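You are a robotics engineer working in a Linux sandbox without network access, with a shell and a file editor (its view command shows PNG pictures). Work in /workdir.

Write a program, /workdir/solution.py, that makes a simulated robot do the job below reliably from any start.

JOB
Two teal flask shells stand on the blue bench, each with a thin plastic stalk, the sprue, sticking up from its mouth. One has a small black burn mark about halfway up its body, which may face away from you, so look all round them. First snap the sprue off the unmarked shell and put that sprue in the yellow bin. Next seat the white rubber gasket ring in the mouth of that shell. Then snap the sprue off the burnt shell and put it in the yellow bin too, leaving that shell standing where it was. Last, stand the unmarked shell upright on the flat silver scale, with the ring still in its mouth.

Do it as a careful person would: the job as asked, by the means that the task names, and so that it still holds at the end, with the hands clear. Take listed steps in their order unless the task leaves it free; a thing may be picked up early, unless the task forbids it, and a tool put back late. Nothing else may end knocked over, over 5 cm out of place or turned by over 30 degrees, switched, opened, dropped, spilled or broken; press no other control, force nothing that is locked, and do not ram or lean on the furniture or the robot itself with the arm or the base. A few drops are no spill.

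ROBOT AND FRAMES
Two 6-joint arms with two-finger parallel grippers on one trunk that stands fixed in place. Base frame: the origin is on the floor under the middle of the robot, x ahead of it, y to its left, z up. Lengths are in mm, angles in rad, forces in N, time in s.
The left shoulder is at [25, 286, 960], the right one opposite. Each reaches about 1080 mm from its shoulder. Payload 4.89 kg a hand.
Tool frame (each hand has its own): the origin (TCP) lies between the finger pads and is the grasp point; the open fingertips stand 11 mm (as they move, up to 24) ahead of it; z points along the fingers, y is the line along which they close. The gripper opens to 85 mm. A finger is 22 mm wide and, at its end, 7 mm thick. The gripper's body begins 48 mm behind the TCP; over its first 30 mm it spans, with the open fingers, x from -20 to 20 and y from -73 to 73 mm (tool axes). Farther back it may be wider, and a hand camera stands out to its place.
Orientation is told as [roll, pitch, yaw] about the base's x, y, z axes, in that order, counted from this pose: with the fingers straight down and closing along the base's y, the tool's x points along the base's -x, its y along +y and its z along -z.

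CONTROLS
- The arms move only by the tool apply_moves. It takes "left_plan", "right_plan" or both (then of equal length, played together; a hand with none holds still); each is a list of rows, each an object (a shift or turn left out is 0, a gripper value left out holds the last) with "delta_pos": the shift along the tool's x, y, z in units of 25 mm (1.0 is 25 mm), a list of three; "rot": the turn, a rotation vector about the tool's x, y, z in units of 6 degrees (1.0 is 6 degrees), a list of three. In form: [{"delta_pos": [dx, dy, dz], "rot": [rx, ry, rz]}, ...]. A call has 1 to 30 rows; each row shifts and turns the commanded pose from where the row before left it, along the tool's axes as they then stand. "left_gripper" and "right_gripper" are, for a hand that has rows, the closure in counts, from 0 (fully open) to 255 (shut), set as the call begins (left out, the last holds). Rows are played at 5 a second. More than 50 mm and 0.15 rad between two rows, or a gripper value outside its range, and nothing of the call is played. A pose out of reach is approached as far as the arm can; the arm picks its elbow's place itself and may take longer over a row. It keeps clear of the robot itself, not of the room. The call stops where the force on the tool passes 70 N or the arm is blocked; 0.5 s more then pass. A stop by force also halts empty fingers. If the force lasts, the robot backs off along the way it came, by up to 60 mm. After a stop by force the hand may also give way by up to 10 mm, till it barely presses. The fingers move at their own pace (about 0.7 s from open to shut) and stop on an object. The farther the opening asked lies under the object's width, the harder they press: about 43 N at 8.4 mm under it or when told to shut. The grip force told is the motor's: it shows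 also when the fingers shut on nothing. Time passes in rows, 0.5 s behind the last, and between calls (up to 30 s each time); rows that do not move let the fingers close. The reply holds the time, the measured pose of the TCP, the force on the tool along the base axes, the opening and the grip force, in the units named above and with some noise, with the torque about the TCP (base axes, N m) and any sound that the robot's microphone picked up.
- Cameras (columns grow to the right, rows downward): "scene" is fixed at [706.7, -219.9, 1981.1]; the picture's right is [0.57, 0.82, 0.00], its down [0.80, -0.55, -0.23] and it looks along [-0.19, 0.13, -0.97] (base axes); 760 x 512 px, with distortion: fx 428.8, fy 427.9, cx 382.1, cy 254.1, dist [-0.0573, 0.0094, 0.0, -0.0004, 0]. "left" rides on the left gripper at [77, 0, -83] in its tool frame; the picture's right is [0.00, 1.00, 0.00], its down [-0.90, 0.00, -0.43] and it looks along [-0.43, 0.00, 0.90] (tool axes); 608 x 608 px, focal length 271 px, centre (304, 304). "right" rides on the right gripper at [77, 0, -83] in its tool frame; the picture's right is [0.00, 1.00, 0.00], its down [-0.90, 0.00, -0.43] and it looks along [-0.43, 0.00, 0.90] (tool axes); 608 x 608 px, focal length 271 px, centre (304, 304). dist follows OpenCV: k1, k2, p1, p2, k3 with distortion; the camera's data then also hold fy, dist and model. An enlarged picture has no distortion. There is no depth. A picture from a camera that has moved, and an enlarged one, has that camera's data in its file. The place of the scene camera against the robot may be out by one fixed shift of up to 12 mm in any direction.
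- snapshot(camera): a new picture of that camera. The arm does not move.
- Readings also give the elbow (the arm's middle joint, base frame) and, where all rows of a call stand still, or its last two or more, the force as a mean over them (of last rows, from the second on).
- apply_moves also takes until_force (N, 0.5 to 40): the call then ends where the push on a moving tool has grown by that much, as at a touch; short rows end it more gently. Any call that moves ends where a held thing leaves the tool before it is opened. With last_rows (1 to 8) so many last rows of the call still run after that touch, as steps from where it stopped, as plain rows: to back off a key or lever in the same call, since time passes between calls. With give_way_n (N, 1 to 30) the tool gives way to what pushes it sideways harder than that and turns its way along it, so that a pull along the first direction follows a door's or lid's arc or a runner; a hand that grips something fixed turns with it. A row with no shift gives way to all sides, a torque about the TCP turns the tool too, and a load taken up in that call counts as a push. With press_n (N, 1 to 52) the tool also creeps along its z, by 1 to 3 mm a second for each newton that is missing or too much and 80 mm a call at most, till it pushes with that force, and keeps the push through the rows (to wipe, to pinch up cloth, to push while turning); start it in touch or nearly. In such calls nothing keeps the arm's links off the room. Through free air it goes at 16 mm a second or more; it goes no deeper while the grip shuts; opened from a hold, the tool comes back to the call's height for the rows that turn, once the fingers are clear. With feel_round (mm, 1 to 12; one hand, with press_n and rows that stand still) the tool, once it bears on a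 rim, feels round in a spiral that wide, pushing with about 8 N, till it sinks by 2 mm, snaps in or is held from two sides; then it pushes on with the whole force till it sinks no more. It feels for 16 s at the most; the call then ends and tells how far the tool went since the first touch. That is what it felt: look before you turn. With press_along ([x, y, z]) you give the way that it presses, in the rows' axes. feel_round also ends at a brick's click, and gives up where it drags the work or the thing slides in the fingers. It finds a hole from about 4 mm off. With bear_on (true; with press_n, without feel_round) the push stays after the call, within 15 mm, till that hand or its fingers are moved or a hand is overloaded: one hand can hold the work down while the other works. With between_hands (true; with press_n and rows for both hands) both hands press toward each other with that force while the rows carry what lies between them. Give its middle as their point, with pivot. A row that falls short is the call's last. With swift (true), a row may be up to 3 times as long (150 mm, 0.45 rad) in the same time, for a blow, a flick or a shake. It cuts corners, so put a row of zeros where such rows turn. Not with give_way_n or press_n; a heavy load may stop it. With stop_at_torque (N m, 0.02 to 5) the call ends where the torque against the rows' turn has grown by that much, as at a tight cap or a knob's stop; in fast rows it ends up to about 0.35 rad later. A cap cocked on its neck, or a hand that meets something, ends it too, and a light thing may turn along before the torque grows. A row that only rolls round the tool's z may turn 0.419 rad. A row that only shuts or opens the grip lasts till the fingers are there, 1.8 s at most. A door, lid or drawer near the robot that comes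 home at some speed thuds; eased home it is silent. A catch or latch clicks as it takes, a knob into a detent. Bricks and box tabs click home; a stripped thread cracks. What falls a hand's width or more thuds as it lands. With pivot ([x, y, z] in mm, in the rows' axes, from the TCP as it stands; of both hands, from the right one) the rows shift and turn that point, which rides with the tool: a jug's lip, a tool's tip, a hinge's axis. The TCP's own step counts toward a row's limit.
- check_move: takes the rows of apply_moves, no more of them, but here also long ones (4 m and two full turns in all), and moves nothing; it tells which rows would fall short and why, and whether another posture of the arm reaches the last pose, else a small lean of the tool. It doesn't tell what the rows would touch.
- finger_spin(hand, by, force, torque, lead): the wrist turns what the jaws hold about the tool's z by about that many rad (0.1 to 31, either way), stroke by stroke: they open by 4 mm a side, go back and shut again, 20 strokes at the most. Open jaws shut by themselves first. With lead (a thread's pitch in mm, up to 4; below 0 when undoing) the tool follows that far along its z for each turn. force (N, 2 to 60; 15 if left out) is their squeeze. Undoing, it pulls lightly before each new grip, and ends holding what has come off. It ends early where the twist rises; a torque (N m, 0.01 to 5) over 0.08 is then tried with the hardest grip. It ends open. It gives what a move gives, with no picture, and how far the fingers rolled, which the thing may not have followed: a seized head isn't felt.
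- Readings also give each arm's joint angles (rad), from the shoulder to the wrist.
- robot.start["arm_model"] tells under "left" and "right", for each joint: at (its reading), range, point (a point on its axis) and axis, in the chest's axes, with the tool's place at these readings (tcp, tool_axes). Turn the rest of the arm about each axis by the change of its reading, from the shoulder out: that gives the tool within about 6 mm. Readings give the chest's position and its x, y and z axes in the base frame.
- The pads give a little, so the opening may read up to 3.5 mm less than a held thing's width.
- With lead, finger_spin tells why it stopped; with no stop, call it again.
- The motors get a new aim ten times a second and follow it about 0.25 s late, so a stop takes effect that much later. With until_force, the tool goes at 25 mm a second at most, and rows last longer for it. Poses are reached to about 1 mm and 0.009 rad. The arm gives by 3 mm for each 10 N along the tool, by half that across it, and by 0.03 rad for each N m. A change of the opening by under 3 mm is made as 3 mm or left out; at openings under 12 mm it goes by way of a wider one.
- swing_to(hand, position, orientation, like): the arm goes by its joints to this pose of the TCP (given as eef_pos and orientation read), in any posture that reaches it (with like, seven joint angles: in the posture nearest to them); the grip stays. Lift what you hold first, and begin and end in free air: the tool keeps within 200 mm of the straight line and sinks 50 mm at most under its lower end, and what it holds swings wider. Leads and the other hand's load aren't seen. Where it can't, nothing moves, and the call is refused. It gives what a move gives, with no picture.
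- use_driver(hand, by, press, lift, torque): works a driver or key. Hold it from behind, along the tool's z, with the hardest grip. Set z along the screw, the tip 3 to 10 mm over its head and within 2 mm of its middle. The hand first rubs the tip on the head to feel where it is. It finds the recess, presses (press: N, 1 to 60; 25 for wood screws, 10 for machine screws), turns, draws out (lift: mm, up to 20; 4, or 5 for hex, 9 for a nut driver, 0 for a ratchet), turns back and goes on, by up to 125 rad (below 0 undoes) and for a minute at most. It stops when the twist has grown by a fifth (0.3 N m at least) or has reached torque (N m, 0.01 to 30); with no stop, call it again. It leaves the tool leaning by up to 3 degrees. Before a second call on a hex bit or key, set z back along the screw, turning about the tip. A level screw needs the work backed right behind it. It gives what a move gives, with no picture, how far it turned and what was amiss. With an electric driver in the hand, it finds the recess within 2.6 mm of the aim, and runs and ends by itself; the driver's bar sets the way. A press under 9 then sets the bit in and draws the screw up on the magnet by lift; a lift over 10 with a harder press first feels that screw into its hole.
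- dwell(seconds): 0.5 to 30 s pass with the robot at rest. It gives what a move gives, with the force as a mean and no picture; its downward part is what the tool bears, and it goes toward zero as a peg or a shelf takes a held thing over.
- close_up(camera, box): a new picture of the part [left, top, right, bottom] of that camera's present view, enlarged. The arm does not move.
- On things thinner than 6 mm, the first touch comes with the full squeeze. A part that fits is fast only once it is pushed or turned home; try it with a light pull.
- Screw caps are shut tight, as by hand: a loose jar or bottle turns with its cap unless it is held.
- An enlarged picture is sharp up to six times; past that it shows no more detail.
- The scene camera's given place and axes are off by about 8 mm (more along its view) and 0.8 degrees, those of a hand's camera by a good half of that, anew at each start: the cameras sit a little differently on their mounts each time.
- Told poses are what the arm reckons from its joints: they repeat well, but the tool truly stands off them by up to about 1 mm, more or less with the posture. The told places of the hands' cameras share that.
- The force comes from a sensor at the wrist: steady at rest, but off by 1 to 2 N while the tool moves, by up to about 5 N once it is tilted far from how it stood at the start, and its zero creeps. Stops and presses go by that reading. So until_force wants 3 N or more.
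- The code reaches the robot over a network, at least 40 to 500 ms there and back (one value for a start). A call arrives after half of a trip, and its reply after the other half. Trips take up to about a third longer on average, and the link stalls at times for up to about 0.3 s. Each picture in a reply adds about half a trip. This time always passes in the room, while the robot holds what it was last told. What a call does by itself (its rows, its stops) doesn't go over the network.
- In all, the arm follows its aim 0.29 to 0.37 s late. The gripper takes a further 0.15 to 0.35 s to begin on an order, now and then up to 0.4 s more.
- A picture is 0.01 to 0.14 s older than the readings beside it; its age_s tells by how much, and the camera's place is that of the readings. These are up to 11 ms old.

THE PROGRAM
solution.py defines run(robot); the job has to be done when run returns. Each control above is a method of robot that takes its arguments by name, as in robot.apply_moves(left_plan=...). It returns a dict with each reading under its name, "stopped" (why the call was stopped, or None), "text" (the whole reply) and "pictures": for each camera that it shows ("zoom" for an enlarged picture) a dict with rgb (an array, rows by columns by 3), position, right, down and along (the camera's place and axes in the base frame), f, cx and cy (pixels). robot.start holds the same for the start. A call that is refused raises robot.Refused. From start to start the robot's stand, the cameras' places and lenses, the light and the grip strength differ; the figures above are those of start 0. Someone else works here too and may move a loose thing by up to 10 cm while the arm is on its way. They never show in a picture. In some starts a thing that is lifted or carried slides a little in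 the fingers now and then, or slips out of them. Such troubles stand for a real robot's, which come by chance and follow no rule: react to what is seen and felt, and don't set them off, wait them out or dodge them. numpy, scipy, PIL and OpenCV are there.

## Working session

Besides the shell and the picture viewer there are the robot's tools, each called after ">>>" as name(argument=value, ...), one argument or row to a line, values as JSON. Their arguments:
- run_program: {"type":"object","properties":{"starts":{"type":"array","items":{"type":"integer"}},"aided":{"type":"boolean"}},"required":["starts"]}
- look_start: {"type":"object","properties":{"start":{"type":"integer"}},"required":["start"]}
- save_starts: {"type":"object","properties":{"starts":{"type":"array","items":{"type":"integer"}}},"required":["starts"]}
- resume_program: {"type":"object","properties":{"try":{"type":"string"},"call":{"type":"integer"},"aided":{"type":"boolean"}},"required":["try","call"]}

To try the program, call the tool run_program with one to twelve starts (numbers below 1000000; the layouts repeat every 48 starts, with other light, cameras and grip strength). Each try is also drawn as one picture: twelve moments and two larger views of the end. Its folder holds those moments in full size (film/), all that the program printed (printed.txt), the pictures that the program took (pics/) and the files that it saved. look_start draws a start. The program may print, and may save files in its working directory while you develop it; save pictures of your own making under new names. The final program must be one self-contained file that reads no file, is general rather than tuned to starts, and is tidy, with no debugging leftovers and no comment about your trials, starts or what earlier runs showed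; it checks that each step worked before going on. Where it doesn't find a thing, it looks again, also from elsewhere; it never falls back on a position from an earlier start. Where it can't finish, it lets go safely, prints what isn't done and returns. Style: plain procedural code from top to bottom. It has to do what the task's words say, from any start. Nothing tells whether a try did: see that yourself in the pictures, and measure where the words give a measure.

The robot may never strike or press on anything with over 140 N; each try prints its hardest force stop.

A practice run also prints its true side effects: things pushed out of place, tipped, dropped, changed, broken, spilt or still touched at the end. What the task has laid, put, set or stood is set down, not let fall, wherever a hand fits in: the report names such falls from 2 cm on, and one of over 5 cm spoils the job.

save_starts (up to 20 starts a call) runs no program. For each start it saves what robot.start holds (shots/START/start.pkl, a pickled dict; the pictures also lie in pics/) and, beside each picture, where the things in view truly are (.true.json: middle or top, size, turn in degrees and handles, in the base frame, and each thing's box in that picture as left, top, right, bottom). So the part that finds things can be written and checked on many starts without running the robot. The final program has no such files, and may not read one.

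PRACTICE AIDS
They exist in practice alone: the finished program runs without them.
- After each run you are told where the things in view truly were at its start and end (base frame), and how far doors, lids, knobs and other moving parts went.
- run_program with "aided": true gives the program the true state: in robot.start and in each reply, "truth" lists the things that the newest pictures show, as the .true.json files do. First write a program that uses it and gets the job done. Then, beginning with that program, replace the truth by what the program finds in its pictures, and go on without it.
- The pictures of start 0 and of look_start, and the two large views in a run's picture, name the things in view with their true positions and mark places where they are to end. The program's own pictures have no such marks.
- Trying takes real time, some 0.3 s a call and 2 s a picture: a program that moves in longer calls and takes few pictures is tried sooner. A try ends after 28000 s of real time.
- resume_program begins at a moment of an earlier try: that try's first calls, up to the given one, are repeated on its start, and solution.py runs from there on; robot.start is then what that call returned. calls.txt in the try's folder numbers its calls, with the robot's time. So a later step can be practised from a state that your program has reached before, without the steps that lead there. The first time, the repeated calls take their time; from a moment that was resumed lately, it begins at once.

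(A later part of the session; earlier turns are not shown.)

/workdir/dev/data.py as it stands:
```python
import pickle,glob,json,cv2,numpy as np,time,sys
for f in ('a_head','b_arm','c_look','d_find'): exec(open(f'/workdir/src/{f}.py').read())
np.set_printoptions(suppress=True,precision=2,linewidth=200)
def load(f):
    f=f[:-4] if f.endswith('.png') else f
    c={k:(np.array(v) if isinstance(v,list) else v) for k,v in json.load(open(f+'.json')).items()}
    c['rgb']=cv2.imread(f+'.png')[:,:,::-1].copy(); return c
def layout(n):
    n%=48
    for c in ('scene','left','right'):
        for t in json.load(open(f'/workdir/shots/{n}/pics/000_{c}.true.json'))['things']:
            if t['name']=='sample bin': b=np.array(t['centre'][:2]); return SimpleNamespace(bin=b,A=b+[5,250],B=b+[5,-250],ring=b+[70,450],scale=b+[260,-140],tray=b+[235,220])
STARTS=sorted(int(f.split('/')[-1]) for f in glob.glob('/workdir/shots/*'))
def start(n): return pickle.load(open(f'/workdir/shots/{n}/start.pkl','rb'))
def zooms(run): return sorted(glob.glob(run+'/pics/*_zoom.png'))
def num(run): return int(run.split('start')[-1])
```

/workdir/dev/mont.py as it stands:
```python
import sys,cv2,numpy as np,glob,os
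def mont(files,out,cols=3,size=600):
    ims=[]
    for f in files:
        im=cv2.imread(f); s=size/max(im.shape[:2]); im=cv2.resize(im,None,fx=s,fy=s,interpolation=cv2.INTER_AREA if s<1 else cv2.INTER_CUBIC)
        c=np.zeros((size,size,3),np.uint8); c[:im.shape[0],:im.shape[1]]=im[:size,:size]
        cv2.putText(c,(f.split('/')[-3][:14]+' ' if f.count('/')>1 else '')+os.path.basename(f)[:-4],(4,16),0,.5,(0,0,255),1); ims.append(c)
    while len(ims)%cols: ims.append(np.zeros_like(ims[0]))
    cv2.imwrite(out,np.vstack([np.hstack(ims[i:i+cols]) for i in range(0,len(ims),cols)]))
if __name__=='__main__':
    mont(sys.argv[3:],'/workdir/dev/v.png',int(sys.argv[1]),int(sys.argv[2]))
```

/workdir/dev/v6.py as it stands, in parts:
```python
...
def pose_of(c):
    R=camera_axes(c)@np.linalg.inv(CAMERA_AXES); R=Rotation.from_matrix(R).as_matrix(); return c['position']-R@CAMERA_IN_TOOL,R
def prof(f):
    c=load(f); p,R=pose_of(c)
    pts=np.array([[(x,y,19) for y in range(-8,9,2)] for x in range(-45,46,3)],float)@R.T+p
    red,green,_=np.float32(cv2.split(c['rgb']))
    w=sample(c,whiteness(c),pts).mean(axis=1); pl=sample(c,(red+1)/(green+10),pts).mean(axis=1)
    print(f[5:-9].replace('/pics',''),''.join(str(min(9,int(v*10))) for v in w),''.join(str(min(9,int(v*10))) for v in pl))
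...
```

```bash
cd /workdir; cat src/e_job.py
```

```text
# ---------------------------------------------------------------- looking for things

def places_to_look(cell, guess, last):
    """Where a thing last was, then where the scene camera shows its like, then all over the bench."""
    if last is not None:
        yield last
    park(cell, *HANDS)
    for thing in guess(cell.robot.snapshot(camera="scene")["pictures"]["scene"], BENCH_AREA):
        yield thing.xy
    yield from SWEEP


def find(cell, hand, name, spot, eye, last=None, guess=None, level=0.0, **limits):
    """Find a thing with spot, in a picture taken from right above it at the eye's height."""
    for place in places_to_look(cell, guess or spot, last):
        for _ in range(3):
            eyes = [above(place, height) for height in (eye, HIGH_EYE)]
            if not aim(cell, hand, eyes, above(place, level), **limits):
                break
            picture = take_picture(cell, hand)
            found = spot(picture, around(place, 0.55 * (HIGH_EYE - level) + 30))
            if not found:
                break
            if apart(found[0].xy, place) < 0.1 * (HIGH_EYE - level):
                found[0].picture = picture
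                return found[0]
            place = found[0].xy
    raise CannotFinish(f"the {name} was not found")


def find_bin(cell, hand):
    cell.bin = find(cell, hand, "bin", spot_bins, HIGH_EYE, cell.bin and cell.bin.xy)


def measure_mouth(cell, hand, xy, base):
    """The bore's middle and apparent radius, from an enlarged picture."""
    zoom = take_picture(cell, hand, circle(above(xy, base + SEAT_H), 55))
    xy, radius, _ = edge_circle(zoom, brightness(zoom), above(xy, base + SEAT_H), 20, 31)
    return SimpleNamespace(xy=xy, radius=radius, zoom=zoom, seat=above(xy, base + SEAT_H))


def find_mouth(cell, hand, shell=None, **limits):
    """Find the mouth of this shell, or with none given, of a shell that is not yet known."""
    base = shell.base if shell else 0.0

    def not_others(found):
        return [thing for thing in found
                if all(other is shell or apart(thing.xy, other.xy) > BODY_R for other in cell.shells)]

    return find(cell, hand, "shell", lambda picture, area: not_others(spot_mouths(picture, area, base)),
                HIGH_EYE + base, shell and shell.xy,
                lambda picture, area: not_others(spot_shells([picture], area)), base + SEAT_H, **limits)


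def locate_shell(cell, hand, shell, **limits):
    """Bring the shell's place and heading up to date from plumb above; returns its mouth."""
    found = find_mouth(cell, hand, shell, **limits)
    mouth = measure_mouth(cell, hand, found.xy, shell.base)
    spout = spout_heading(found.picture, mouth.xy, shell.base)
    if spout is not None and (shell.has_sprue or apart(mouth.xy, shell.xy) > 20):
        shell.spout, shell.handle_seen = spout, True
    shell.xy = mouth.xy
    return mouth


def stays_put(cell, hand, shell):
    """Whether the shell's mouth, seen from where the hand is, is where it was."""
    found = spot_mouths(take_picture(cell, hand), around(shell.xy, 30), shell.base)
    return bool(found) and apart(found[0].xy, shell.xy) < 6


# ---------------------------------------------------------------- which shell is which

def calibrate(cell, hand, shell):
    """Learn how the hand's camera sits, from one mouth seen with the hand turned both ways."""
    for _ in range(TRIES):
        first = locate_shell(cell, hand, shell, yaws=[-90], leans=[0])
        rotation = tool_pose(cell, hand)[1]
        second = locate_shell(cell, hand, shell, yaws=[90], leans=[0])
        if apart(first.xy, second.xy) < 24 and shell.handle_seen:
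            shell.xy = (first.xy + second.xy) / 2
            depth = (HIGH_EYE - SEAT_H) * (1 - 2 * BORE_R / (first.radius + second.radius))
            cell.camera_error[hand] = np.r_[first.xy - shell.xy, depth] @ rotation
            return
    raise CannotFinish("a shell could not be measured")


def look_round(cell, hand, shell, first_bearing):
    """The area of the largest burn mark that shows from four sides of the shell."""
    areas = [0]
    body = np.array([circle(above(shell.xy, height), BODY_R + 16) for height in (60, 290)])
    for bearing in range(first_bearing, first_bearing + 360, 90):
        eyes = [above(shell.xy, SIDE_EYE) + distance * heading(bearing) for distance in (280, 230, 180)]
        if aim(cell, hand, eyes, above(shell.xy, 180)):
            areas.append(burn_area(take_picture(cell, hand, body), shell))
    return max(areas)


def new_shell(xy):
    return SimpleNamespace(xy=xy, base=0.0, spout=0.0, handle_seen=False, has_sprue=True)


def survey(cell):
    """Find both shells and look all round them; returns the unmarked and the burnt one."""
    guesses = spot_shells(list(cell.robot.start["pictures"].values()), BENCH_AREA)
    cell.shells = [new_shell(guess.xy) for guess in guesses[:2]]
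    for hand in HANDS[len(cell.shells):]:
        cell.shells.append(new_shell(find_mouth(cell, hand).xy))
    cell.shells.sort(key=lambda shell: -shell.xy[1])
    for first_bearing in (45, 0, 20):
        burns = []
        for hand, shell in zip(HANDS, cell.shells):
            if cell.camera_error[hand].any():
                locate_shell(cell, hand, shell)
            else:
                calibrate(cell, hand, shell)
            burns.append(look_round(cell, hand, shell, first_bearing))
        if max(burns) > max(15, 2 * min(burns)):
            return [cell.shells[index] for index in np.argsort(burns)]
    raise CannotFinish("the burnt shell could not be told from the other")


# ---------------------------------------------------------------- sprues

def stalk_pose(cell, hand, shell):
    """A grip near the top of the stalk, with the hand leaning away from the handle."""
    side, options = np.sign(cell.shoulder[hand][1]), []
    for lean, toward in [(0, 90), (0, 45), *itertools.product((20, 35, 45), (75, 60, 45, 30))]:
        pose = above(shell.xy, SPRUE_TOP_H - 9), attitude(180 - side * toward, lean, -side * toward)
        options.append((backed(pose, 14), 0.2 * lean))
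    pose = best_pose(cell, hand, options, 60, 30, enough=20)
    if pose is None:
        raise CannotFinish("the sprue is out of reach")
    return pose


def take_handle(cell, hand, hold):
    """Close in on the handle and grip it; tells whether it is held."""
    if move(cell, hand, hold, step=20, until_force=8)[1]:
        return False
    settle(cell, hand, hold)
    set_jaws(cell, hand, 0)
    return abs(opening_of(cell, hand) - HANDLE_WIDTH) < 4


def take_stalk(cell, hand, grip):
    """Come down astride the stalk and grip it; tells whether it is held."""
    move(cell, hand, shifted(grip, 30 * UP), opening=30)
    settle(cell, hand, shifted(grip, 30 * UP))
    if move(cell, hand, grip, step=15, until_force=6)[1]:
        return False
    set_jaws(cell, hand, 0)
    return abs(opening_of(cell, hand) - STALK_WIDTH) < 3


def break_off(cell, hand, foot):
    """Pull and bend the gripped stalk till it snaps, and lift it; tells whether it came along."""
    grip = cell.commanded[hand]
    axis = np.cross(UP, grip[1][:, 1])
    for count in range(1, 9):
        pull = shifted(swung(grip, foot, axis, 0.8 * min(count, 3)), 2 * count * UP)
        text, stopped = move(cell, hand, pull, rest=2, in_touch=True)
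        if stopped or "pop" in text:
            break
    _, stopped = move(cell, hand, shifted(grip, 45 * UP), step=15, until_force=10)
    return not stopped and opening_of(cell, hand) > 3


def snap_sprue(cell, hand, shell):
    """One try, with the other hand steadying the shell by its handle.

    Returns where the sprue's foot is in the tool's frame, or None if the hand has no sprue.
    """
    holder, foot = other_hand(hand), None
    grip = stalk_pose(cell, hand, shell)
    travel(cell, hand, shifted(grip, 70 * UP), opening=70)
    if not stays_put(cell, hand, shell):
        return None
    hold = (above(shell.xy, HANDLE_H) - HANDLE_R * heading(shell.spout),
            attitude(shell.spout, 22, shell.spout))
    travel(cell, holder, backed(hold, 70), opening=55)
    if stays_put(cell, hand, shell) and take_handle(cell, holder, hold):
        xy = measure_mouth(cell, hand, shell.xy, 0).xy
        grip, shell.xy = shifted(grip, np.r_[xy - shell.xy, 0]), xy
        if take_stalk(cell, hand, grip) and break_off(cell, hand, above(xy, SPRUE_FOOT_H)):
            foot = (above(xy, SPRUE_FOOT_H) - grip[0]) @ grip[1]
            cell.release[hand], shell.has_sprue = 22, False
        else:
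            set_jaws(cell, hand, 30, in_touch=True)
            move(cell, hand, shifted(grip, 70 * UP), step=20)
    set_jaws(cell, holder, 55)
    move(cell, holder, backed(hold, 70), step=25)
    park(cell, holder)
    return foot


def bin_pose(cell, hand, foot):
    """A pose that has the sprue's foot on the floor of the bin and the hand clear of its walls."""
    length, width, options = heading(cell.bin.yaw), heading(cell.bin.yaw - 90), []
    for along, across, yaw, toward in itertools.product(
            (-30, 0, 30), (-25, -10, 10, 25), (-105, -75, 75, 105), (-150, -30, 30, 150)):
        rotation = attitude(cell.bin.yaw + yaw, 22, cell.bin.yaw + toward)
        position = above(cell.bin.xy, 4) + along * length + across * width - rotation @ foot
        if abs((position - above(cell.bin.xy, 0)) @ width) < 55:
            options.append(((position, rotation), 0.1 * abs(across) + 0.03 * abs(along)))
    pose = best_pose(cell, hand, options, 130, 15)
    if pose is None:
        raise CannotFinish("the hand cannot reach into the bin")
    return pose


def lay_in_bin(cell, hand, foot):
    """Lower the held sprue till it bears on the floor of the bin, and leave it there."""
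    for _ in range(TRIES):
        pose = bin_pose(cell, hand, foot)
        travel(cell, hand, shifted(pose, 140 * UP), step=30)
        seen = spot_bins(take_picture(cell, hand), around(cell.bin.xy, 260))
        if seen and apart(seen[0].xy, cell.bin.xy) < 20:
            break
        last = cell.bin.xy
        find_bin(cell, hand)
        if apart(last, cell.bin.xy) < 8:
            travel(cell, hand, shifted(pose, 140 * UP), step=30)
            break
    else:
        raise CannotFinish("the bin does not stay in its place")
    lower = [shifted(pose, -depth * UP) for depth in range(5, 60, 5)]
    lowest = [pose, *itertools.takewhile(lambda low: clearance(cell, hand, [low], 22) > 2, lower)][-1]
    with suppress(Dropped):
        move(cell, hand, shifted(pose, 35 * UP), step=25)
        touch_down(cell, hand, lowest, 3)
        let_go(cell, hand)
    move(cell, hand, shifted(pose, 140 * UP), step=25)


def in_bin(cell, xy):
    local = (above(xy, 0) - above(cell.bin.xy, 0)) @ turn(UP, cell.bin.yaw)
    return np.all(np.abs(local[:2]) < np.array(BIN_SIZE) / 2)


def behind_shell(cell, picture, xy):
    """Whether a shell hides this place on the bench from the camera."""
    sight = np.linspace(picture["position"], above(xy, 0), 100)
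    return any(shell_distance(shell, sight).min() < 0 for shell in cell.shells)


def fallen_stalk_pose(cell, sprue):
    """A hand that can pinch the stalk of a sprue that lies on the bench, and its pose."""
    options = []
    for flip, lean, toward in itertools.product((0, 180), (0, 15, 30), range(0, 360, 30)):
        rotation = attitude(sprue.yaw + flip, lean, sprue.yaw + toward)
        options.append((backed((above(sprue.xy, 0), rotation), 24), lean / 5 + 40 * abs(rotation[2, 1])))
    for hand in HANDS:
        park(cell, other_hand(hand))
        pose = best_pose(cell, hand, options, 50, 22, enough=15)
        if pose is not None:
            return hand, pose
    raise CannotFinish("the fallen sprue is out of reach")


def recover_sprue(cell):
    """One try at bringing a sprue that has fallen on the bench to the bin."""
    def spot(picture, area):
        return [sprue for sprue in spot_sprues(picture, area)
                if not in_bin(cell, sprue.xy) and not behind_shell(cell, picture, sprue.xy)]

    sprue = find(cell, hand_for(cell.dropped_at), "fallen sprue", spot, LOW_EYE, cell.dropped_at)
    hand, grip = fallen_stalk_pose(cell, sprue)
    cell.dropped_at = sprue.xy
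    travel(cell, hand, shifted(grip, 30 * UP), rise=30, opening=16)
    settle(cell, hand, shifted(grip, 30 * UP))
    touch_down(cell, hand, shifted(grip, -4 * UP), 4)
    set_jaws(cell, hand, 0, in_touch=True)
    move(cell, hand, shifted(grip, 50 * UP), step=15)
    if opening_of(cell, hand) > 3:
        cell.release[hand] = 22
        lay_in_bin(cell, hand, np.array([0.0, 0.0, 62.0]))


def look_in_bin(cell, hand):
    """Find the bin; returns how much of its floor (mm2) is covered by sprues."""
    find_bin(cell, hand)
    return litter_area(take_picture(cell, hand, bin_floor(cell.bin)), cell.bin)


def trim(cell, shell):
    """Snap the shell's sprue off and put it in the bin."""
    hand, cell.dropped_at = hand_for(heading(shell.spout)), shell.xy
    covered = look_in_bin(cell, hand)
    for _ in range(TRIES + 2):
        with suppress(Dropped):
            if not shell.has_sprue:
                recover_sprue(cell)
            elif (foot := snap_sprue(cell, hand, shell)) is not None:
                lay_in_bin(cell, hand, foot)
        if not shell.has_sprue and look_in_bin(cell, hand) > covered + 120:
            return
        shell.has_sprue = across_bore(locate_shell(cell, hand, shell)) is not None
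    raise CannotFinish("a sprue could not be brought to the bin")


# ---------------------------------------------------------------- the gasket ring

def upright_pose(cell, hand, position, yaws, opening):
    """Fingers straight down at the position, turned to whichever of the yaws suits best; or None."""
    options = [((position, attitude(yaw)), np.linalg.norm(turn_between(cell.commanded[hand][1], attitude(yaw))))
               for yaw in yaws]
    return best_pose(cell, hand, options, 40, opening, enough=15)


def mouth_pose(cell, hand, shell, height, yaw):
    """Fingers straight down over the mouth, with the TCP this high over the seat."""
    pose = upright_pose(cell, hand, above(shell.xy, SEAT_H + height), [yaw, yaw + 180], RING_SPREAD)
    if pose is None:
        raise CannotFinish("the hand cannot stand upright over the mouth")
    return pose


def take_ring(cell, hand, grip):
    """Reach into the ring, spread the fingers, which keeps it round, and lift it."""
    top = shifted(grip, 35 * UP)
    travel(cell, hand, top, rise=30, opening=18)
    settle(cell, hand, top)
    move(cell, hand, grip, step=10, rest=1, until_force=6)
    if tool_pose(cell, hand)[0][2] - grip[0][2] < 2.5:
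        for opening in (32, RING_SPREAD):
            set_jaws(cell, hand, opening, in_touch=True)
        move(cell, hand, shifted(grip, -5 * UP), step=2, rest=1, until_force=6)
        cell.release[hand] = 22
    move(cell, hand, top, step=10)


def put_ring_down(cell, hand):
    """Leave whatever the spread fingers still hold where the ring was taken from."""
    pose = upright_pose(cell, hand, above(cell.ring_place, 24), range(0, 360, 30), RING_SPREAD)
    if pose is None:
        raise CannotFinish("there is no room to put the ring down")
    travel(cell, hand, shifted(pose, 35 * UP), rise=30, step=25)
    touch_down(cell, hand, pose, 5)
    let_go(cell, hand)
    move(cell, hand, shifted(pose, 35 * UP), step=10)


def drag_ring(cell, hand, xy):
    """Hook the ring with shut, leaning fingers and draw it to where the hand can stand upright."""
    for distance, lean, toward in itertools.product((50, 90, 130), (20, 35), range(0, 360, 30)):
        hook = backed((above(xy, 5), attitude(toward + 180, lean, toward)), tip_reach(0))
        goal = above(xy, 24) - (distance - 15) * heading(toward)
        end = shifted(hook, -distance * heading(toward))
        if (goal[0] > BENCH_FRONT + 45 and clearance(cell, hand, [backed(hook, 60), hook, end], 0) > 8
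                and upright_pose(cell, hand, goal, range(0, 360, 90), FULL_OPEN) is not None):
            travel(cell, hand, backed(hook, 60), rise=30, opening=0)
            move(cell, hand, hook, step=10, until_force=6)
            move(cell, hand, end, step=10, until_force=10)
            move(cell, hand, backed(cell.commanded[hand], 60), step=15)
            return goal[:2]
    raise CannotFinish("the ring lies where the hand cannot reach it")


def pick_up_ring(cell, hand):
    """One try at taking the ring from the bench."""
    ring = find(cell, hand, "ring", spot_rings, LOW_EYE, cell.ring_place)
    zoom = take_picture(cell, hand, circle(above(ring.xy, 0), 70))
    xy, _, _ = edge_circle(zoom, -whiteness(zoom), above(ring.xy, RING_H - 2), 28.5, 36)
    grip = upright_pose(cell, hand, above(xy, 24), range(0, 360, 30), RING_SPREAD)
    if grip is None:
        cell.ring_place = drag_ring(cell, hand, xy)
    else:
        cell.ring_place = xy
        take_ring(cell, hand, grip)


def holds_ring(cell, hand):
    return hand in cell.release and ring_on_fingers(take_picture(cell, hand), tool_pose(cell, hand))


def lay_ring(cell, hand, shell):
    """Lower the ring till it rests in the funnel of the mouth; it is let go only if it does."""
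    locate_shell(cell, hand, shell)
    pose = mouth_pose(cell, hand, shell, 25, shell.spout)
    top = shifted(pose, 35 * UP)
    travel(cell, hand, top, step=25)
    settle(cell, hand, top)
    if holds_ring(cell, hand):
        move(cell, hand, shifted(pose, 22 * UP), step=8)
        move(cell, hand, shifted(pose, 17 * UP), step=3, until_force=4)
        set_jaws(cell, hand, RING_SPREAD - 4)
        touch_down(cell, hand, pose, 3)
        if tool_pose(cell, hand)[0][2] < pose[0][2] + 15:
            let_go(cell, hand)
        move(cell, hand, top, step=10)


def press_ring(cell, hand, shell):
    """Press the ring home all round, two opposite places at a time, a little deeper each time."""
    opening = 44
    for angle, height in ((90, 4), (0, 1), (90, -1), (45, -1), (135, -1), (0, -1)):
        top = mouth_pose(cell, hand, shell, 45, shell.spout - angle)
        move(cell, hand, top, opening=opening)
        settle(cell, hand, top)
        down = above(shell.xy, SEAT_H + RING_H + height + tip_reach(opening)), top[1]
        move(cell, hand, down, step=4, rest=2, in_touch=True, until_force=30)
        move(cell, hand, top, step=15)


def is_seated(mouth):
    """A seated ring is squeezed smaller by its seat, and is round and true to the bore."""
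    fit = gasket_fit(mouth)
    return (fit.cover > 0.8 and mouth.radius < BORE_R - 0.6 and fit.radius < RING_OUT_R - 0.3
            and fit.misfit < 0.8 and apart(fit.xy, mouth.xy) < 1)


def seat_gasket(cell, shell):
    """Lay the ring in the shell's mouth and press it home; one that lies askew is taken out again."""
    hand = hand_for(shell.xy)
    for _ in range(3 * TRIES):
        axis = shell.xy
        mouth = locate_shell(cell, hand, shell)
        if is_seated(mouth):
            return
        cover, low_side = gasket_fit(mouth).cover, across_bore(mouth)
        in_mouth = cover > 0.15 or low_side is not None
        if in_mouth and apart(axis, shell.xy) < 10:
            shell.xy = axis
        with suppress(Dropped):
            if not in_mouth:
                pick_up_ring(cell, hand)
                if holds_ring(cell, hand):
                    lay_ring(cell, hand, shell)
            elif cover > 0.7 and low_side is None:
                press_ring(cell, hand, shell)
            else:
                slope = shell.spout if low_side is None else angle_of(low_side[:2] - shell.xy)
                take_ring(cell, hand, mouth_pose(cell, hand, shell, 23, slope))
            if hand in cell.release:
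                put_ring_down(cell, hand)
    raise CannotFinish("the ring could not be seated")


# ---------------------------------------------------------------- onto the scale

def carried(pose, shell, xy, angle, height):
    """Where a hand that grips the shell is, once the shell is at xy, turned, with its base this high."""
    return shifted(swung(pose, above(shell.xy, 0), UP, angle), np.r_[xy - shell.xy, height - shell.base])


def shell_route(cell, hand, shell, goal):
    """Places along the shortest way with one bend that keeps the shell clear of tall things."""
    def route(via):
        return np.vstack([np.linspace(shell.xy, via, 10), np.linspace(via, goal, 10)[1:]])

    def cost(via):
        balls = [np.array([[*above(xy, CARRY_H + BODY_R), BODY_R]]) for xy in route(via)]
        squeeze = sum(max(40 - gap(cell, hand, ball), 0) ** 2 for ball in balls)
        return apart(shell.xy, via) + apart(via, goal) + squeeze / 4 + apart(via, middle) / 20

    middle = (shell.xy + goal) / 2
    vias = level_grid(around(middle, 25 * (apart(shell.xy, goal) // 45)), 0, 25)[..., :2].reshape(-1, 2)
    return route(min(vias, key=cost))


def plan_carry(cell, hand, shell, goal):
    """A grip on the shell's collar, and the hand's poses from there to over the goal."""
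    shells, best, best_score = cell.shells, None, 0.0
    cell.shells = [other for other in shells if other is not shell]
    route = shell_route(cell, hand, shell, goal)
    for lean, skew, angle in itertools.product((25, 35, 45), (-15, 0, 15), range(-60, 61, 15)):
        cost, toward = abs(angle) / 10 + 0.4 * (lean - 25), shell.spout + skew
        if 40 - cost <= best_score:
            continue
        grip = above(shell.xy, shell.base + 353), attitude(toward + 180, lean, toward)
        way = [carried(grip, shell, xy, share * angle, CARRY_H)
               for xy, share in zip(route, np.linspace(0, 1, len(route)))]
        score = min(clearance(cell, hand, [shifted(grip, 60 * UP), grip, *way[::2], shifted(way[-1], 55 * UP)]), 40)
        if score - cost > best_score:
            best, best_score = (grip, way, angle), score - cost
    cell.shells = shells
    if best is None:
        raise CannotFinish("there is no way to carry the shell to the scale")
    return best


def take_collar(cell, hand, grip):
    """Grip the collar, closing in small steps since a jolt would unseat the ring; tells if it is held."""
    if move(cell, hand, grip, step=15, until_force=6)[1]:
        return False
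    settle(cell, hand, grip)
    for opening in (80, 76, 72, 66, 0):
        set_jaws(cell, hand, opening, in_touch=True)
    return abs(opening_of(cell, hand) - 2 * COLLAR_R) < 4


def carry_shell(cell, hand, shell, goal, base):
    """One try at carrying the shell just clear of the bench, and setting it down on a base this high."""
    grip, way, angle = plan_carry(cell, hand, shell, goal)
    travel(cell, hand, shifted(grip, 60 * UP), opening=FULL_OPEN)
    if stays_put(cell, hand, shell) and take_collar(cell, hand, grip):
        cell.release[hand] = FULL_OPEN
        with suppress(Dropped):
            poses = [cell.commanded[hand]]
            for pose in way:
                poses += straight(poses[-1], pose, 20)
            if play(cell, hand, poses[1:])[1]:
                raise CannotFinish("the shell met something on its way")
            settle(cell, hand, way[-1])
            if not touch_down(cell, hand, shifted(way[-1], (base - CARRY_H - 10) * UP), 4):
                raise CannotFinish("the shell found nothing to stand on")
            let_go(cell, hand)
            shell.spout += angle
        shell.xy = tool_pose(cell, hand)[0][:2]
    set_jaws(cell, hand, FULL_OPEN)
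    move(cell, hand, shifted(cell.commanded[hand], 60 * UP), step=15)


def stand_on_scale(cell, shell):
    """Stand the shell in the middle of the scale; should the ring come loose, seat it anew first."""
    hand, home, reseatings = other_hand(hand_for(heading(shell.spout))), shell.xy, 1
    scale = find(cell, hand, "scale", spot_scales, SCALE_EYE, guess=spot_plates)
    for _ in range(2 * TRIES):
        shell.base = SCALE_H if apart(shell.xy, scale.xy) < SCALE_SIZE[1] / 2 else 0.0
        seated = is_seated(locate_shell(cell, hand, shell))
        if not seated and reseatings:
            if apart(shell.xy, home) > 100:
                carry_shell(cell, hand, shell, home, 0.0)
            else:
                seat_gasket(cell, shell)
                reseatings -= 1
        elif apart(shell.xy, scale.xy) > 9:
            carry_shell(cell, hand, shell, scale.xy, SCALE_H)
        elif seated:
            return
        else:
            raise CannotFinish("the ring has come loose")
    raise CannotFinish("the shell could not be stood on the scale")


# ---------------------------------------------------------------- the job

def clear_hands(cell):
    """Set down whatever is still held, and draw both hands back."""
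    for hand in HANDS:
        try:
            if hand in cell.release:
                position, rotation = cell.commanded[hand]
                touch_down(cell, hand, (above(position, 24), rotation), 4)
                let_go(cell, hand)
            elif hand not in cell.parked:
                set_jaws(cell, hand, max(opening_of(cell, hand), 45))
            park(cell, hand)
        except (CannotFinish, Dropped, cell.robot.Refused):
            print(f"The {hand} hand could not be drawn back.")


def run(robot):
    cell = new_cell(robot)
    to_do = ["the unmarked shell's sprue is not in the bin", "the ring is not seated",
             "the burnt shell's sprue is not in the bin", "the unmarked shell is not on the scale"]
    try:
        unmarked, burnt = survey(cell)
        trim(cell, unmarked)
        to_do.pop(0)
        seat_gasket(cell, unmarked)
        to_do.pop(0)
        trim(cell, burnt)
        to_do.pop(0)
        stand_on_scale(cell, unmarked)
        print("The job is done.")
    except (CannotFinish, robot.Refused) as trouble:
        print(f"Stopped because {trouble}: {'; '.join(to_do)}.")
    clear_hands(cell)
```

```bash
cd /workdir; cat dev/e18.py; cat dev/dbg.py; cat dev/trace.py; cat dev/v6.py; cat dev/lg.sh; ls runs | tail -20
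```

```text
def run(robot):
    cell=resumed(robot,30); h='left'
    A=new_shell(np.array([586.,200.])); A.spout=90; A.has_sprue=False; cell.shells=[A]; cell.parked={'right'}
    R=attitude(90); rng=np.random.default_rng(SEED)
    def st():
        r=robot.snapshot(camera=h); t=tget(r,'gasket r')[0]; s=[x for x in tget(r,'shell') if x['top'][1]>0]
        if s: A.xy=np.array(s[0]['top'][:2])
        z=[c[2] for c in t['corners']]
        return np.array(t['centre']),int(max(z)-min(z))
    def Z(): return round(cell.reading[h+'_eef_pos'][2]-1067)
    def pick(g,W,press):
        top=shifted(g,35*UP); travel(cell,h,top,rise=30,opening=18); settle(cell,h,top)
        move(cell,h,g,step=10,rest=1,until_force=6)
        for w in (32,W): set_jaws(cell,h,w,in_touch=True)
        if press: move(cell,h,shifted(g,-5*UP),step=2,rest=1,until_force=6)
        move(cell,h,top,step=10)
    ring=np.array([650.,400])
    for W,press,steps in PLAN:
        pick((above(ring+rng.normal(0,1,2),23),R),W,press); c,tilt=st()
        out=f'W{W} p{press} {steps} held {Z()+1067-c[2]:.0f} tilt {tilt}'
        off=2.3*heading(rng.uniform(0,360))[:2]
        pose=(above(A.xy+off,SEAT_H+23),R); top=shifted(pose,40*UP)
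        travel(cell,h,top,step=30); settle(cell,h,top); move(cell,h,shifted(pose,24*UP),step=8)
        for w,F in steps:
            if w!=W: set_jaws(cell,h,w,in_touch=True)
            move(cell,h,pose,step=2,until_force=F,in_touch=True); c,tilt=st()
            out+=f' | tcp {Z()} F{cell.reading[h+"_ft_force"][2]:.0f} ring {c[2]-1067:.0f}/{tilt}'
        set_jaws(cell,h,22,in_touch=True); move(cell,h,top,step=10); c,tilt=st()
        print(out,f'=> off {apart(c,A.xy):.0f} z {c[2]-1067:.0f} tilt {tilt}')
        if 0: print(f'      pressed off {apart(c,A.xy):.0f} z {c[2]-1067:.0f} tilt {tilt}')
        if c[2]<1060: return
        for k in range(4):
            if c[2]>=1092: break
            t=tget(robot.snapshot(camera=h),'gasket r')[0]; C=np.array(t['corners']); hi=angle_of(((C[:,2]-C[:,2].mean())[:,None]*(C[:,:2]-C[:,:2].mean(0))).sum(0)) if tilt>3 else 90
            pick(mouth_pose(cell,h,A,max(c[2]-1067+16,22),hi),45,False); c,tilt=st()
            if c[2]<1092: print('   not lifted',c,tilt)
        if c[2]<1092: return
        g=(above([650,400],24),R); travel(cell,h,shifted(g,35*UP),rise=30,step=35); move(cell,h,shifted(g,3*UP),step=8,until_force=6)
        set_jaws(cell,h,22); move(cell,h,shifted(g,60*UP),step=15); c,tilt=st(); ring=c[:2]
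        if c[2]>726: print('stuck',c); return
SEED=3
PLAN=[(39,0,[(39,10)])]*10

def show(cell,h,tag=''):
    S=cell.reading
    print(f'{tag:10s}',h[0],'t',S['t'],S[h+'_eef_pos'],S[h+'_orientation'],'F',S[h+'_ft_force'],'T',S[h+'_wrist_torque'],'w',S[h+'_gripper_width'],S[h+'_grip_force'],
      [l[:60] for l in S['text'].split('\n') if not l.startswith(('left_','right_','left joints','right joints','chest','t:'))] or '')
def tr(r,names=('untri','sprue','gasket r')):
    print('   ',[(t['name'][:5],t.get('centre'),t.get('yaw'),t.get('tilt'),t.get('corners') if t['name'].startswith('gasket r') else t.get('foot_top_z')) for t in r.get('truth',[]) if t['name'].startswith(names)])
def tget(r,name): return [t for t in r['truth'] if t['name'].startswith(name)]
def zoomat(cell,h,c,P,half):
    d=np.array(P,float)-c['position'];z=d@c['along']
    u,v=c['cx']+c['f']*(d@c['right'])/z,c['cy']+c['f']*(d@c['down'])/z
    return cell.robot.close_up(camera=h,box=[int(u-half),int(v-half),int(u+half),int(v+half)])
def which_start(st):
    import pickle,glob
    for f in glob.glob('/workdir/shots/*/start.pkl'):
        s=pickle.load(open(f,'rb'))
        if np.allclose(s['left_eef_pos']+s['right_eef_pos'],list(st['left_eef_pos'])+list(st['right_eef_pos']),atol=.8): return int(f.split('/')[-2])
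def brief(cell,tag,f0):
    S=cell.reading
    print(f'{tag:9s}',S['left_eef_pos'],S['left_orientation'],'F',np.round(np.array(S['left_ft_force'])-f0[0],1).tolist(),'T',np.round(np.array(S['left_wrist_torque'])-f0[1],2).tolist(),'w',S['left_gripper_width'],'POP' if 'pop' in S['text'] else '')
def resumed(robot,n):
    import pickle
    s=pickle.load(open(f'/workdir/shots/{n}/start.pkl','rb'))
    r=robot.dwell(seconds=0.5); r=dict(r); r['arm_model']=s['arm_model']
    for k in ('chest position','chest axes'): r.setdefault(k,s[k])
    r['pictures']=s['pictures']
    cell=new_cell(SimpleNamespace(start=r))
    class P:
        start=r
        def __getattr__(self,n): return getattr(robot,n)
    cell.robot=P()
    return cell
def ringz(r):
    t=tget(r,'gasket r'); print('      ring',t and (t[0]['centre'],[c[2] for c in t[0]['corners']],t[0]['top_z']),[x['top'] for x in tget(r,'shell')])


# ================= development trace (not part of the final program)
import functools, time as _time
_LOG=[]; _CELL=[None]
def _fmt(v):
    if isinstance(v,SimpleNamespace): return '{'+' '.join(f'{k}={_fmt(x)}' for k,x in vars(v).items() if k not in('zoom','picture','seat') and not isinstance(x,dict))+'}' if not hasattr(v,'robot') else ''
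    if isinstance(v,np.ndarray): return str(np.round(v,1).tolist()) if v.size<5 else 'M'
    if isinstance(v,(float,np.floating)): return f'{v:.2f}'
    if isinstance(v,(tuple,list)): return '('+','.join(_fmt(x) for x in v[:4])+')'
    if isinstance(v,dict): return 'pic'
    if callable(v): return ''
    return str(v)
def _log(s): _LOG.append(f"{_CELL[0].reading['t'] if _CELL[0] else 0:6.1f} c{_N[0]} {s}")
_N=[0]; _COUNT={}
def _wrap(name):
    f=globals()[name]
    def g(*a,**k):
        _COUNT[name]=_COUNT.get(name,0)+1
        try: r=f(*a,**k)
        except Exception as e: _log(f'{name} RAISED {e!r}'); raise
        extra=''
        if name=='touch_down': extra=' at '+_fmt(tool_pose(a[0],a[1])[0])
        _log(f"{name}({' '.join(filter(None,map(_fmt,a)))[:90]}) -> {_fmt(r)}{extra}"); return r
    globals()[name]=g
for _n in 'take_collar find measure_mouth spout_heading stays_put calibrate look_round burn_area take_handle take_stalk break_off snap_sprue bin_pose lay_in_bin recover_sprue trim pick_up_ring ring_on_fingers lay_ring press_ring gasket_fit is_seated plan_carry carry_shell touch_down look_in_bin across_bore take_ring put_ring_down drag_ring spot_bins spot_scales spot_rings spot_sprues find_bin'.split(): _wrap(_n)
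class _Robot:
    def __init__(s,r): s.r=r; s.start=r.start; s.Refused=r.Refused; s.seen={}
    def __getattr__(s,n):
        def call(**k):
            _N[0]+=1; r=getattr(s.r,n)(**k)
            odd=[l for l in r['text'].split('\n') if l.startswith(('stopped','heard','the ')) or 'short' in l]
            if odd or r.get('stopped'):
                _log(f"!! {[o[:60] if 'changed' in o else o for o in odd]}")
                if (r.get('stopped') and 'changed' not in r['stopped']) or 'thud' in r['text']: print('c',_N[0],odd)
            for t in r.get('truth',[]):
                if 'centre' in t and t['name']!='sprue':
                    c=np.array(t['centre'],float)
                    if np.linalg.norm(c-s.seen.get(t['name'],c))>2: _log(f"   truth {t['name']} {t['centre']} {t.get('yaw')} {t.get('tilt')}")
                    s.seen[t['name']]=c
            return r
        return call
_new_cell=new_cell
def new_cell(robot):
    _CELL[0]=_new_cell(robot); return _CELL[0]
_run=run
def run(robot):
    try: _run(_Robot(robot))
    finally:
        open('log.txt','w').write('\n'.join(_LOG)+'\n')
        usual=dict(snap_sprue=2,recover_sprue=0,pick_up_ring=1,take_ring=1,put_ring_down=0,drag_ring=0,press_ring=1,carry_shell=1,look_round=2,find_bin=4,find=16)
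        print('t',_CELL[0].reading['t'],{k:_COUNT.get(k,0) for k in usual if _COUNT.get(k,0)!=usual[k]})
exec(open('/workdir/dev/data.py').read())
def pose_of(c):
    R=camera_axes(c)@np.linalg.inv(CAMERA_AXES); R=Rotation.from_matrix(R).as_matrix(); return c['position']-R@CAMERA_IN_TOOL,R
def prof(f):
    c=load(f); p,R=pose_of(c)
    pts=np.array([[(x,y,19) for y in range(-8,9,2)] for x in range(-45,46,3)],float)@R.T+p
    red,green,_=np.float32(cv2.split(c['rgb']))
    w=sample(c,whiteness(c),pts).mean(axis=1); pl=sample(c,(red+1)/(green+10),pts).mean(axis=1)
    print(f[5:-9].replace('/pics',''),''.join(str(min(9,int(v*10))) for v in w),''.join(str(min(9,int(v*10))) for v in pl))
if __name__=='__main__':
  for f in sys.argv[1:]: prof(f)
#!/bin/bash
# lg.sh run from_pattern lines
sed -n "/$2/,\$p" /workdir/runs/$1/log.txt | grep -v -E "burn_area|spout_h|spot_bins|spot_scales" | sed -E 's/ base=[0-9.]+ spout=[-0-9.]+ handle_seen=True has_sprue=\w+//; s/ \[[-0-9., ]*\] (0.00|18.00|0)\)/)/; s/stopped in row ([0-9]+).*changed.*/touch \1/' | cut -c1-${4:-150} | head -${3:-50}
027_start28
028_start22
028_start24
028_start25
029_start22
029_start25
030_start20
030_start22
030_start24
030_start26
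030_start27
030_start29
030_start30
030_start31
030_start32
030_start33
031_start30
032_start30
033_start30
034_start30
```

```bash
cd /workdir; python3 dev/mont.py 3 500 runs/030_start30/pics/{115,141,235}_left.png runs/021_start11/pics/100_left.png runs/021_start13/pics/157_left.png; ls runs/021_start13/pics/157*
```

```text
runs/021_start13/pics/157_left.json
runs/021_start13/pics/157_left.png[ WARN:0@0.012] global loadsave.cpp:275 findDecoder imread_('runs/030_start30/pics/115_left.png'): can't open/read file: check file path/integrity
Traceback (most recent call last):
  File "/workdir/dev/mont.py", line 11, in <module>
    mont(sys.argv[3:],'/workdir/dev/v.png',int(sys.argv[1]),int(sys.argv[2]))
    ~~~~^^^^^^^^^^^^^^^^^^^^^^^^^^^^^^^^^^^^^^^^^^^^^^^^^^^^^^^^^^^^^^^^^^^^^
  File "/workdir/dev/mont.py", line 5, in mont
    im=cv2.imread(f); s=size/max(im.shape[:2]); im=cv2.resize(im,None,fx=s,fy=s,interpolation=cv2.INTER_AREA if s<1 else cv2.INTER_CUBIC)
                                 ^^^^^^^^
AttributeError: 'NoneType' object has no attribute 'shape'
```

```bash
cd /workdir; ls runs/030_start30/ runs/030_start30/pics | head -80; ls runs/021_start11/pics | head -60; grep -n "ring_on_fingers" runs/0{26,30}_*/log.txt | head -60
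```

```text
runs/030_start30/:
calls.txt
film
film.png
log.txt
pics
printed.txt
solution.py

runs/030_start30/pics:
000_left.json
000_left.png
000_right.json
000_right.png
000_scene.json
000_scene.png
004_left.json
004_left.png
005_zoom.json
005_zoom.png
009_left.json
009_left.png
010_zoom.json
010_zoom.png
014_zoom.json
014_zoom.png
017_zoom.json
017_zoom.png
019_zoom.json
019_zoom.png
022_zoom.json
022_zoom.png
026_right.json
026_right.png
027_zoom.json
027_zoom.png
032_right.json
032_right.png
033_zoom.json
033_zoom.png
037_zoom.json
037_zoom.png
040_zoom.json
040_zoom.png
042_zoom.json
042_zoom.png
045_zoom.json
045_zoom.png
048_scene.json
048_scene.png
051_left.json
051_left.png
052_zoom.json
052_zoom.png
055_left.json
055_left.png
058_left.json
058_left.png
064_zoom.json
064_zoom.png
084_left.json
084_left.png
094_left.json
094_left.png
095_zoom.json
095_zoom.png
098_left.json
098_left.png
099_zoom.json
099_zoom.png
101_scene.json
101_scene.png
103_left.json
103_left.png
104_zoom.json
104_zoom.png
116_left.json
116_left.png
126_left.json
126_left.png
000_left.json
000_left.png
000_right.json
000_right.png
000_scene.json
000_scene.png
004_left.json
004_left.png
005_zoom.json
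005_zoom.png
009_left.json
009_left.png
010_zoom.json
010_zoom.png
013_zoom.json
013_zoom.png
015_zoom.json
015_zoom.png
018_zoom.json
018_zoom.png
020_zoom.json
020_zoom.png
024_right.json
024_right.png
025_zoom.json
025_zoom.png
029_right.json
029_right.png
030_zoom.json
030_zoom.png
034_zoom.json
034_zoom.png
036_zoom.json
036_zoom.png
039_zoom.json
039_zoom.png
041_zoom.json
041_zoom.png
044_scene.json
044_scene.png
047_left.json
047_left.png
049_left.json
049_left.png
052_left.json
052_left.png
056_zoom.json
056_zoom.png
076_left.json
076_left.png
087_left.json
087_left.png
088_zoom.json
088_zoom.png
090_scene.json
090_scene.png
092_left.json
092_left.png
093_zoom.json
093_zoom.png
runs/026_start11/log.txt:57: 176.5 c85 ring_on_fingers(pic ([649.1, 401.3, 778.6],M)) -> True
runs/026_start11/log.txt:63: 189.7 c91 ring_on_fingers(pic ([584.0, 200.9, 1127.1],M)) -> True
runs/026_start13/log.txt:59: 195.4 c92 ring_on_fingers(pic ([699.4, 450.2, 778.1],M)) -> True
runs/026_start13/log.txt:65: 208.2 c97 ring_on_fingers(pic ([635.1, 251.1, 1127.2],M)) -> True
runs/026_start17/log.txt:59: 176.1 c86 ring_on_fingers(pic ([700.9, 400.7, 778.0],M)) -> True
runs/026_start17/log.txt:65: 191.4 c94 ring_on_fingers(pic ([635.5, 200.9, 1126.6],M)) -> True
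runs/026_start18/log.txt:57: 183.3 c83 ring_on_fingers(pic ([699.2, 448.9, 778.0],M)) -> True
runs/026_start18/log.txt:63: 197.1 c89 ring_on_fingers(pic ([634.1, 249.0, 1126.9],M)) -> True
runs/026_start19/log.txt:57: 171.3 c84 ring_on_fingers(pic ([699.1, 350.1, 778.2],M)) -> True
runs/026_start19/log.txt:64: 186.6 c92 ring_on_fingers(pic ([632.8, 151.4, 1126.7],M)) -> True
runs/026_start8/log.txt:57: 178.4 c82 ring_on_fingers(pic ([699.9, 450.3, 778.4],M)) -> True
runs/026_start8/log.txt:63: 190.9 c87 ring_on_fingers(pic ([636.1, 250.1, 1127.1],M)) -> True
runs/030_start20/log.txt:64: 182.7 c88 ring_on_fingers(pic ([648.8, 349.4, 778.6],M)) -> True
runs/030_start20/log.txt:70: 196.4 c94 ring_on_fingers(pic ([585.1, 149.4, 1127.0],M)) -> True
runs/030_start22/log.txt:65: 178.4 c90 ring_on_fingers(pic ([698.4, 399.4, 778.5],M)) -> True
runs/030_start22/log.txt:71: 193.9 c98 ring_on_fingers(pic ([634.3, 199.4, 1126.7],M)) -> True
runs/030_start24/log.txt:62: 184.6 c89 ring_on_fingers(pic ([699.6, 349.5, 778.4],M)) -> True
runs/030_start24/log.txt:68: 198.4 c95 ring_on_fingers(pic ([633.7, 149.3, 1127.3],M)) -> True
runs/030_start26/log.txt:62: 206.0 c93 ring_on_fingers(pic ([650.0, 400.2, 778.5],M)) -> True
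runs/030_start26/log.txt:68: 220.9 c99 ring_on_fingers(pic ([584.4, 199.6, 1127.4],M)) -> True
runs/030_start27/log.txt:62: 175.5 c86 ring_on_fingers(pic ([700.0, 400.5, 778.4],M)) -> True
runs/030_start27/log.txt:68: 189.9 c93 ring_on_fingers(pic ([635.0, 200.8, 1126.7],M)) -> True
runs/030_start29/log.txt:63: 184.0 c91 ring_on_fingers(pic ([700.8, 350.5, 778.5],M)) -> True
runs/030_start29/log.txt:69: 196.3 c96 ring_on_fingers(pic ([636.6, 150.1, 1127.3],M)) -> True
runs/030_start29/log.txt:114: 277.1 c143 ring_on_fingers(pic ([706.4, 362.5, 778.2],M)) -> True
runs/030_start29/log.txt:120: 289.5 c149 ring_on_fingers(pic ([636.7, 150.9, 1127.0],M)) -> True
runs/030_start30/log.txt:62: 209.2 c91 ring_on_fingers(pic ([648.6, 400.5, 778.7],M)) -> False
runs/030_start30/log.txt:81: 260.2 c112 ring_on_fingers(pic ([646.6, 401.8, 778.8],M)) -> False
runs/030_start30/log.txt:101: 308.2 c131 ring_on_fingers(pic ([645.1, 401.9, 778.9],M)) -> False
runs/030_start30/log.txt:120: 360.4 c153 ring_on_fingers(pic ([643.6, 405.1, 778.5],M)) -> False
runs/030_start30/log.txt:140: 412.7 c175 ring_on_fingers(pic ([643.0, 406.0, 778.6],M)) -> False
runs/030_start30/log.txt:159: 463.4 c196 ring_on_fingers(pic ([642.0, 407.1, 778.7],M)) -> False
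runs/030_start31/log.txt:64: 182.4 c90 ring_on_fingers(pic ([699.3, 399.9, 778.7],M)) -> True
runs/030_start31/log.txt:70: 194.8 c95 ring_on_fingers(pic ([633.3, 199.2, 1127.4],M)) -> True
runs/030_start32/log.txt:62: 171.7 c86 ring_on_fingers(pic ([699.9, 449.8, 778.7],M)) -> True
runs/030_start32/log.txt:68: 186.9 c94 ring_on_fingers(pic ([636.2, 249.6, 1127.4],M)) -> True
runs/030_start33/log.txt:62: 194.6 c88 ring_on_fingers(pic ([700.2, 349.3, 778.1],M)) -> True
runs/030_start33/log.txt:68: 207.9 c93 ring_on_fingers(pic ([637.1, 149.0, 1127.5],M)) -> True
```

```bash
cd /workdir; cat dev/data.py; cat > dev/v9.py <<'EOF'
exec(open('/workdir/dev/v6.py').read().split("if __name__")[0])
import glob
fs=[]
for f in sorted(glob.glob('runs/0[23]*/pics/*_left.png')):
    try: c=load(f)
    except Exception as e: continue
    p,R=pose_of(c)
    if R[2,2]<-.999 and (abs(p[2]-778.5)<2 or abs(p[2]-1127)<1.5):
        fs.append(f); prof(f)
EOF
python3 dev/v9.py | head -100
```

```text
import pickle,glob,json,cv2,numpy as np,time,sys
for f in ('a_head','b_arm','c_look','d_find'): exec(open(f'/workdir/src/{f}.py').read())
np.set_printoptions(suppress=True,precision=2,linewidth=200)
def load(f):
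    f=f[:-4] if f.endswith('.png') else f
    c={k:(np.array(v) if isinstance(v,list) else v) for k,v in json.load(open(f+'.json')).items()}
    c['rgb']=cv2.imread(f+'.png')[:,:,::-1].copy(); return c
def layout(n):
    n%=48
    for c in ('scene','left','right'):
        for t in json.load(open(f'/workdir/shots/{n}/pics/000_{c}.true.json'))['things']:
            if t['name']=='sample bin': b=np.array(t['centre'][:2]); return SimpleNamespace(bin=b,A=b+[5,250],B=b+[5,-250],ring=b+[70,450],scale=b+[260,-140],tray=b+[235,220])
STARTS=sorted(int(f.split('/')[-1]) for f in glob.glob('/workdir/shots/*'))
def start(n): return pickle.load(open(f'/workdir/shots/{n}/start.pkl','rb'))
def zooms(run): return sorted(glob.glob(run+'/pics/*_zoom.png'))
def num(run): return int(run.split('start')[-1])
022_start11/119 2662432222211333445555433323344 7997887787756876778777655555666
026_start11/105 1111117754111111111111188611000 5667779998777777666665599854343
026_start11/112 3333329844632221121112298300007 6666669989965554554455699733437
026_start13/115 2398332222222111111995211111111 8899888887777777776999765443445
026_start13/121 2399775555553333222999100001666 4699986666666666566999654323676
026_start17/107 2222277551111111111111998111111 6788899998788887777765999654545
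026_start17/116 1111299884666543432333999000016 4446799996777666666666999743347
026_start18/105 1111122474311111110111895100111 3457788999877777666666999653434
026_start18/112 3333211796555342232132997000156 7666679999997666665466999433477
026_start19/105 1111267541111111000111897110001 6777799997777776666655999653434
026_start19/114 1112299884555433421232999000005 4446799996666666665666999632236
026_start8/103 2222257541111111111119941111111 6777899997777777777669986544445
026_start8/109 1112289985666543422359950000267 4445799996666666666679986543367
030_start20/110 1122222984222221111111597111111 5567777998777777777765899653444
030_start20/117 3333222982182221010022997000156 6666689997985554443455998433467
030_start22/112 1222228742222211111119961111111 6778889998888888777769996544445
030_start22/121 3333329832723322221239970000166 7777799989966655665669994334477
030_start24/112 1111112286411111111111158611110 5667778899977777777776589965344
030_start24/119 1111122599855553333122269900003 5444677799976666666566699974326
030_start26/117 1111177421111111111111177300000 6677799887777777777665699844343
030_start26/124 3322288431722211111022498400016 7666699889855554554465899833347
030_start27/106 2222875322222111111299711111112 7888999888888777777799966444446
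030_start27/114 2222986555553223111299700000455 4468999766666666556799943221666
030_start29/114 1111222985322221111111199811111 5567788999887777777776699964444
030_start29/120 1111224987655543232122189700015 5444678999766666665566699943236
030_start29/173 1111113975211222221122299611111 7777668999446778888777799966654
030_start29/179 2111226987555543332122299600015 5444678999766666665566699953236
030_start30/116 1111246432111111111111995111111 5677889988777777666667998654433
030_start30/141 1111146431111111000111884100000 6777889987777776666666998643434
030_start30/163 1111246431111111101112984100111 6777889987777777666667998643434
030_start30/188 1112246431111111111115971100111 7778889988777777666659997534444
030_start30/212 1111126431111111000004861100001 6777789987777777666659996533444
030_start30/235 1111126531111111001117851100111 7777789987777776666559996534445
030_start31/112 2222222985422222111111997111111 5678888999988888877776999654544
030_start31/118 4443323995293332232133999000057 7777779999996665666566999544477
030_start32/105 1112222298432222211111129911111 3456778899887777777776679965343
030_start32/115 4433322199537333222112249800016 6666679999888665555455589944347
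031_start30/119 2111129822222222222221167522111 7755669987778877878776699977744
031_start30/129 2211225666554896332222100000395 5444678777667998666666533335798
031_start30/153 1111229822222222222221125742111 7655669987778878877776779987654
031_start30/165 2111226766555688432222100000284 5444678777666799766665432222597
032_start30/119 1111117942222222222222146622111 7655668998778877777777689977644
032_start30/129 1111226665479843332222100001374 5444678776689976666666532222497
032_start30/130 2221226765579853333222200001374 5444678776689976666666532223497
032_start30/140 1122222223454432228999300000003 6677888887766666669999864332326
032_start30/167 2121226766555466543332100001263 5444678777766788877665432212496
032_start30/168 2111226765555466543332100001263 6444678777676788877665432112496
032_start30/193 1111228711222222222221125632111 5677779977887877666776679976545
032_start30/202 2222226766655898342222000000594 5444678777666899666665433335998
032_start30/203 2111226766554798332222000000594 5444678776666899666665433335898
032_start30/228 1111119821222222222221156522111 7656669977788877777766699877654
032_start30/237 2221226766554896342222100000394 5444678776666998666666532223697
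032_start30/238 2221226766554896342222100000394 6444678776666998666666532223797
032_start30/260 1111129822222222222221146622111 7755679987778877777766789977744
032_start30/269 1111223765546873223222100000025 5444677776668997666666542111149
032_start30/270 1111223765546873223222100000025 5444677777668997666666542211149
032_start30/277 7999865566555533331259800000014 9999998887666666665689953222136
032_start30/290 2122229822222222222211156422111 6677789987655544666676799988777
032_start30/309 0006875211544432121000497000003 7889998887666665554445798643226
033_start30/119 1111188322222222222211465222111 7656689887788778777766899777644
034_start30/137 1111111111675422121689800000003 8899999899899865554999943221126
034_start30/154 1111149522222222222211156522111 6556679877788777777766799977545
034_start30/171 3543432374342332210088500000003 8988887899866665554399932222246
034_start30/186 1111129822222222222221136632111 7656669977788887777766789987644
034_start30/203 1112224555555533299599910000015 4457768876666666699999976433236
034_start30/219 2212229922222222222221136632211 6445559977788888877777789987656
034_start30/239 2221111118554442321898100000003 8888877789997665665999532222226
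034_start30/255 1111148422222211122211256522111 7655679877678877777766799977644
034_start30/319 1112249722222222222221157622211 5655679978888777777776699966666
034_start30/331 2111223666555698333222200000045 5444677777666799766666542222268
034_start30/332 2111224666555698333222200000145 5444677777666799766666542221268
034_start30/361 1111129821122222222211125632111 7777789977778887888875779987765
034_start30/373 2211222765546873223222210000016 6544677877668997666666542211149
034_start30/381 1111236665479733232222100000156 5444678776689966666666532211397
034_start30/382 1111236665489843232222100000166 5444778776689976666666532221397
034_start30/388 1111127776665544343233223343004 5545678888877776666666655576326
034_start30/389 1111127777666554343333333344004 5545678888877777666666655576326
```

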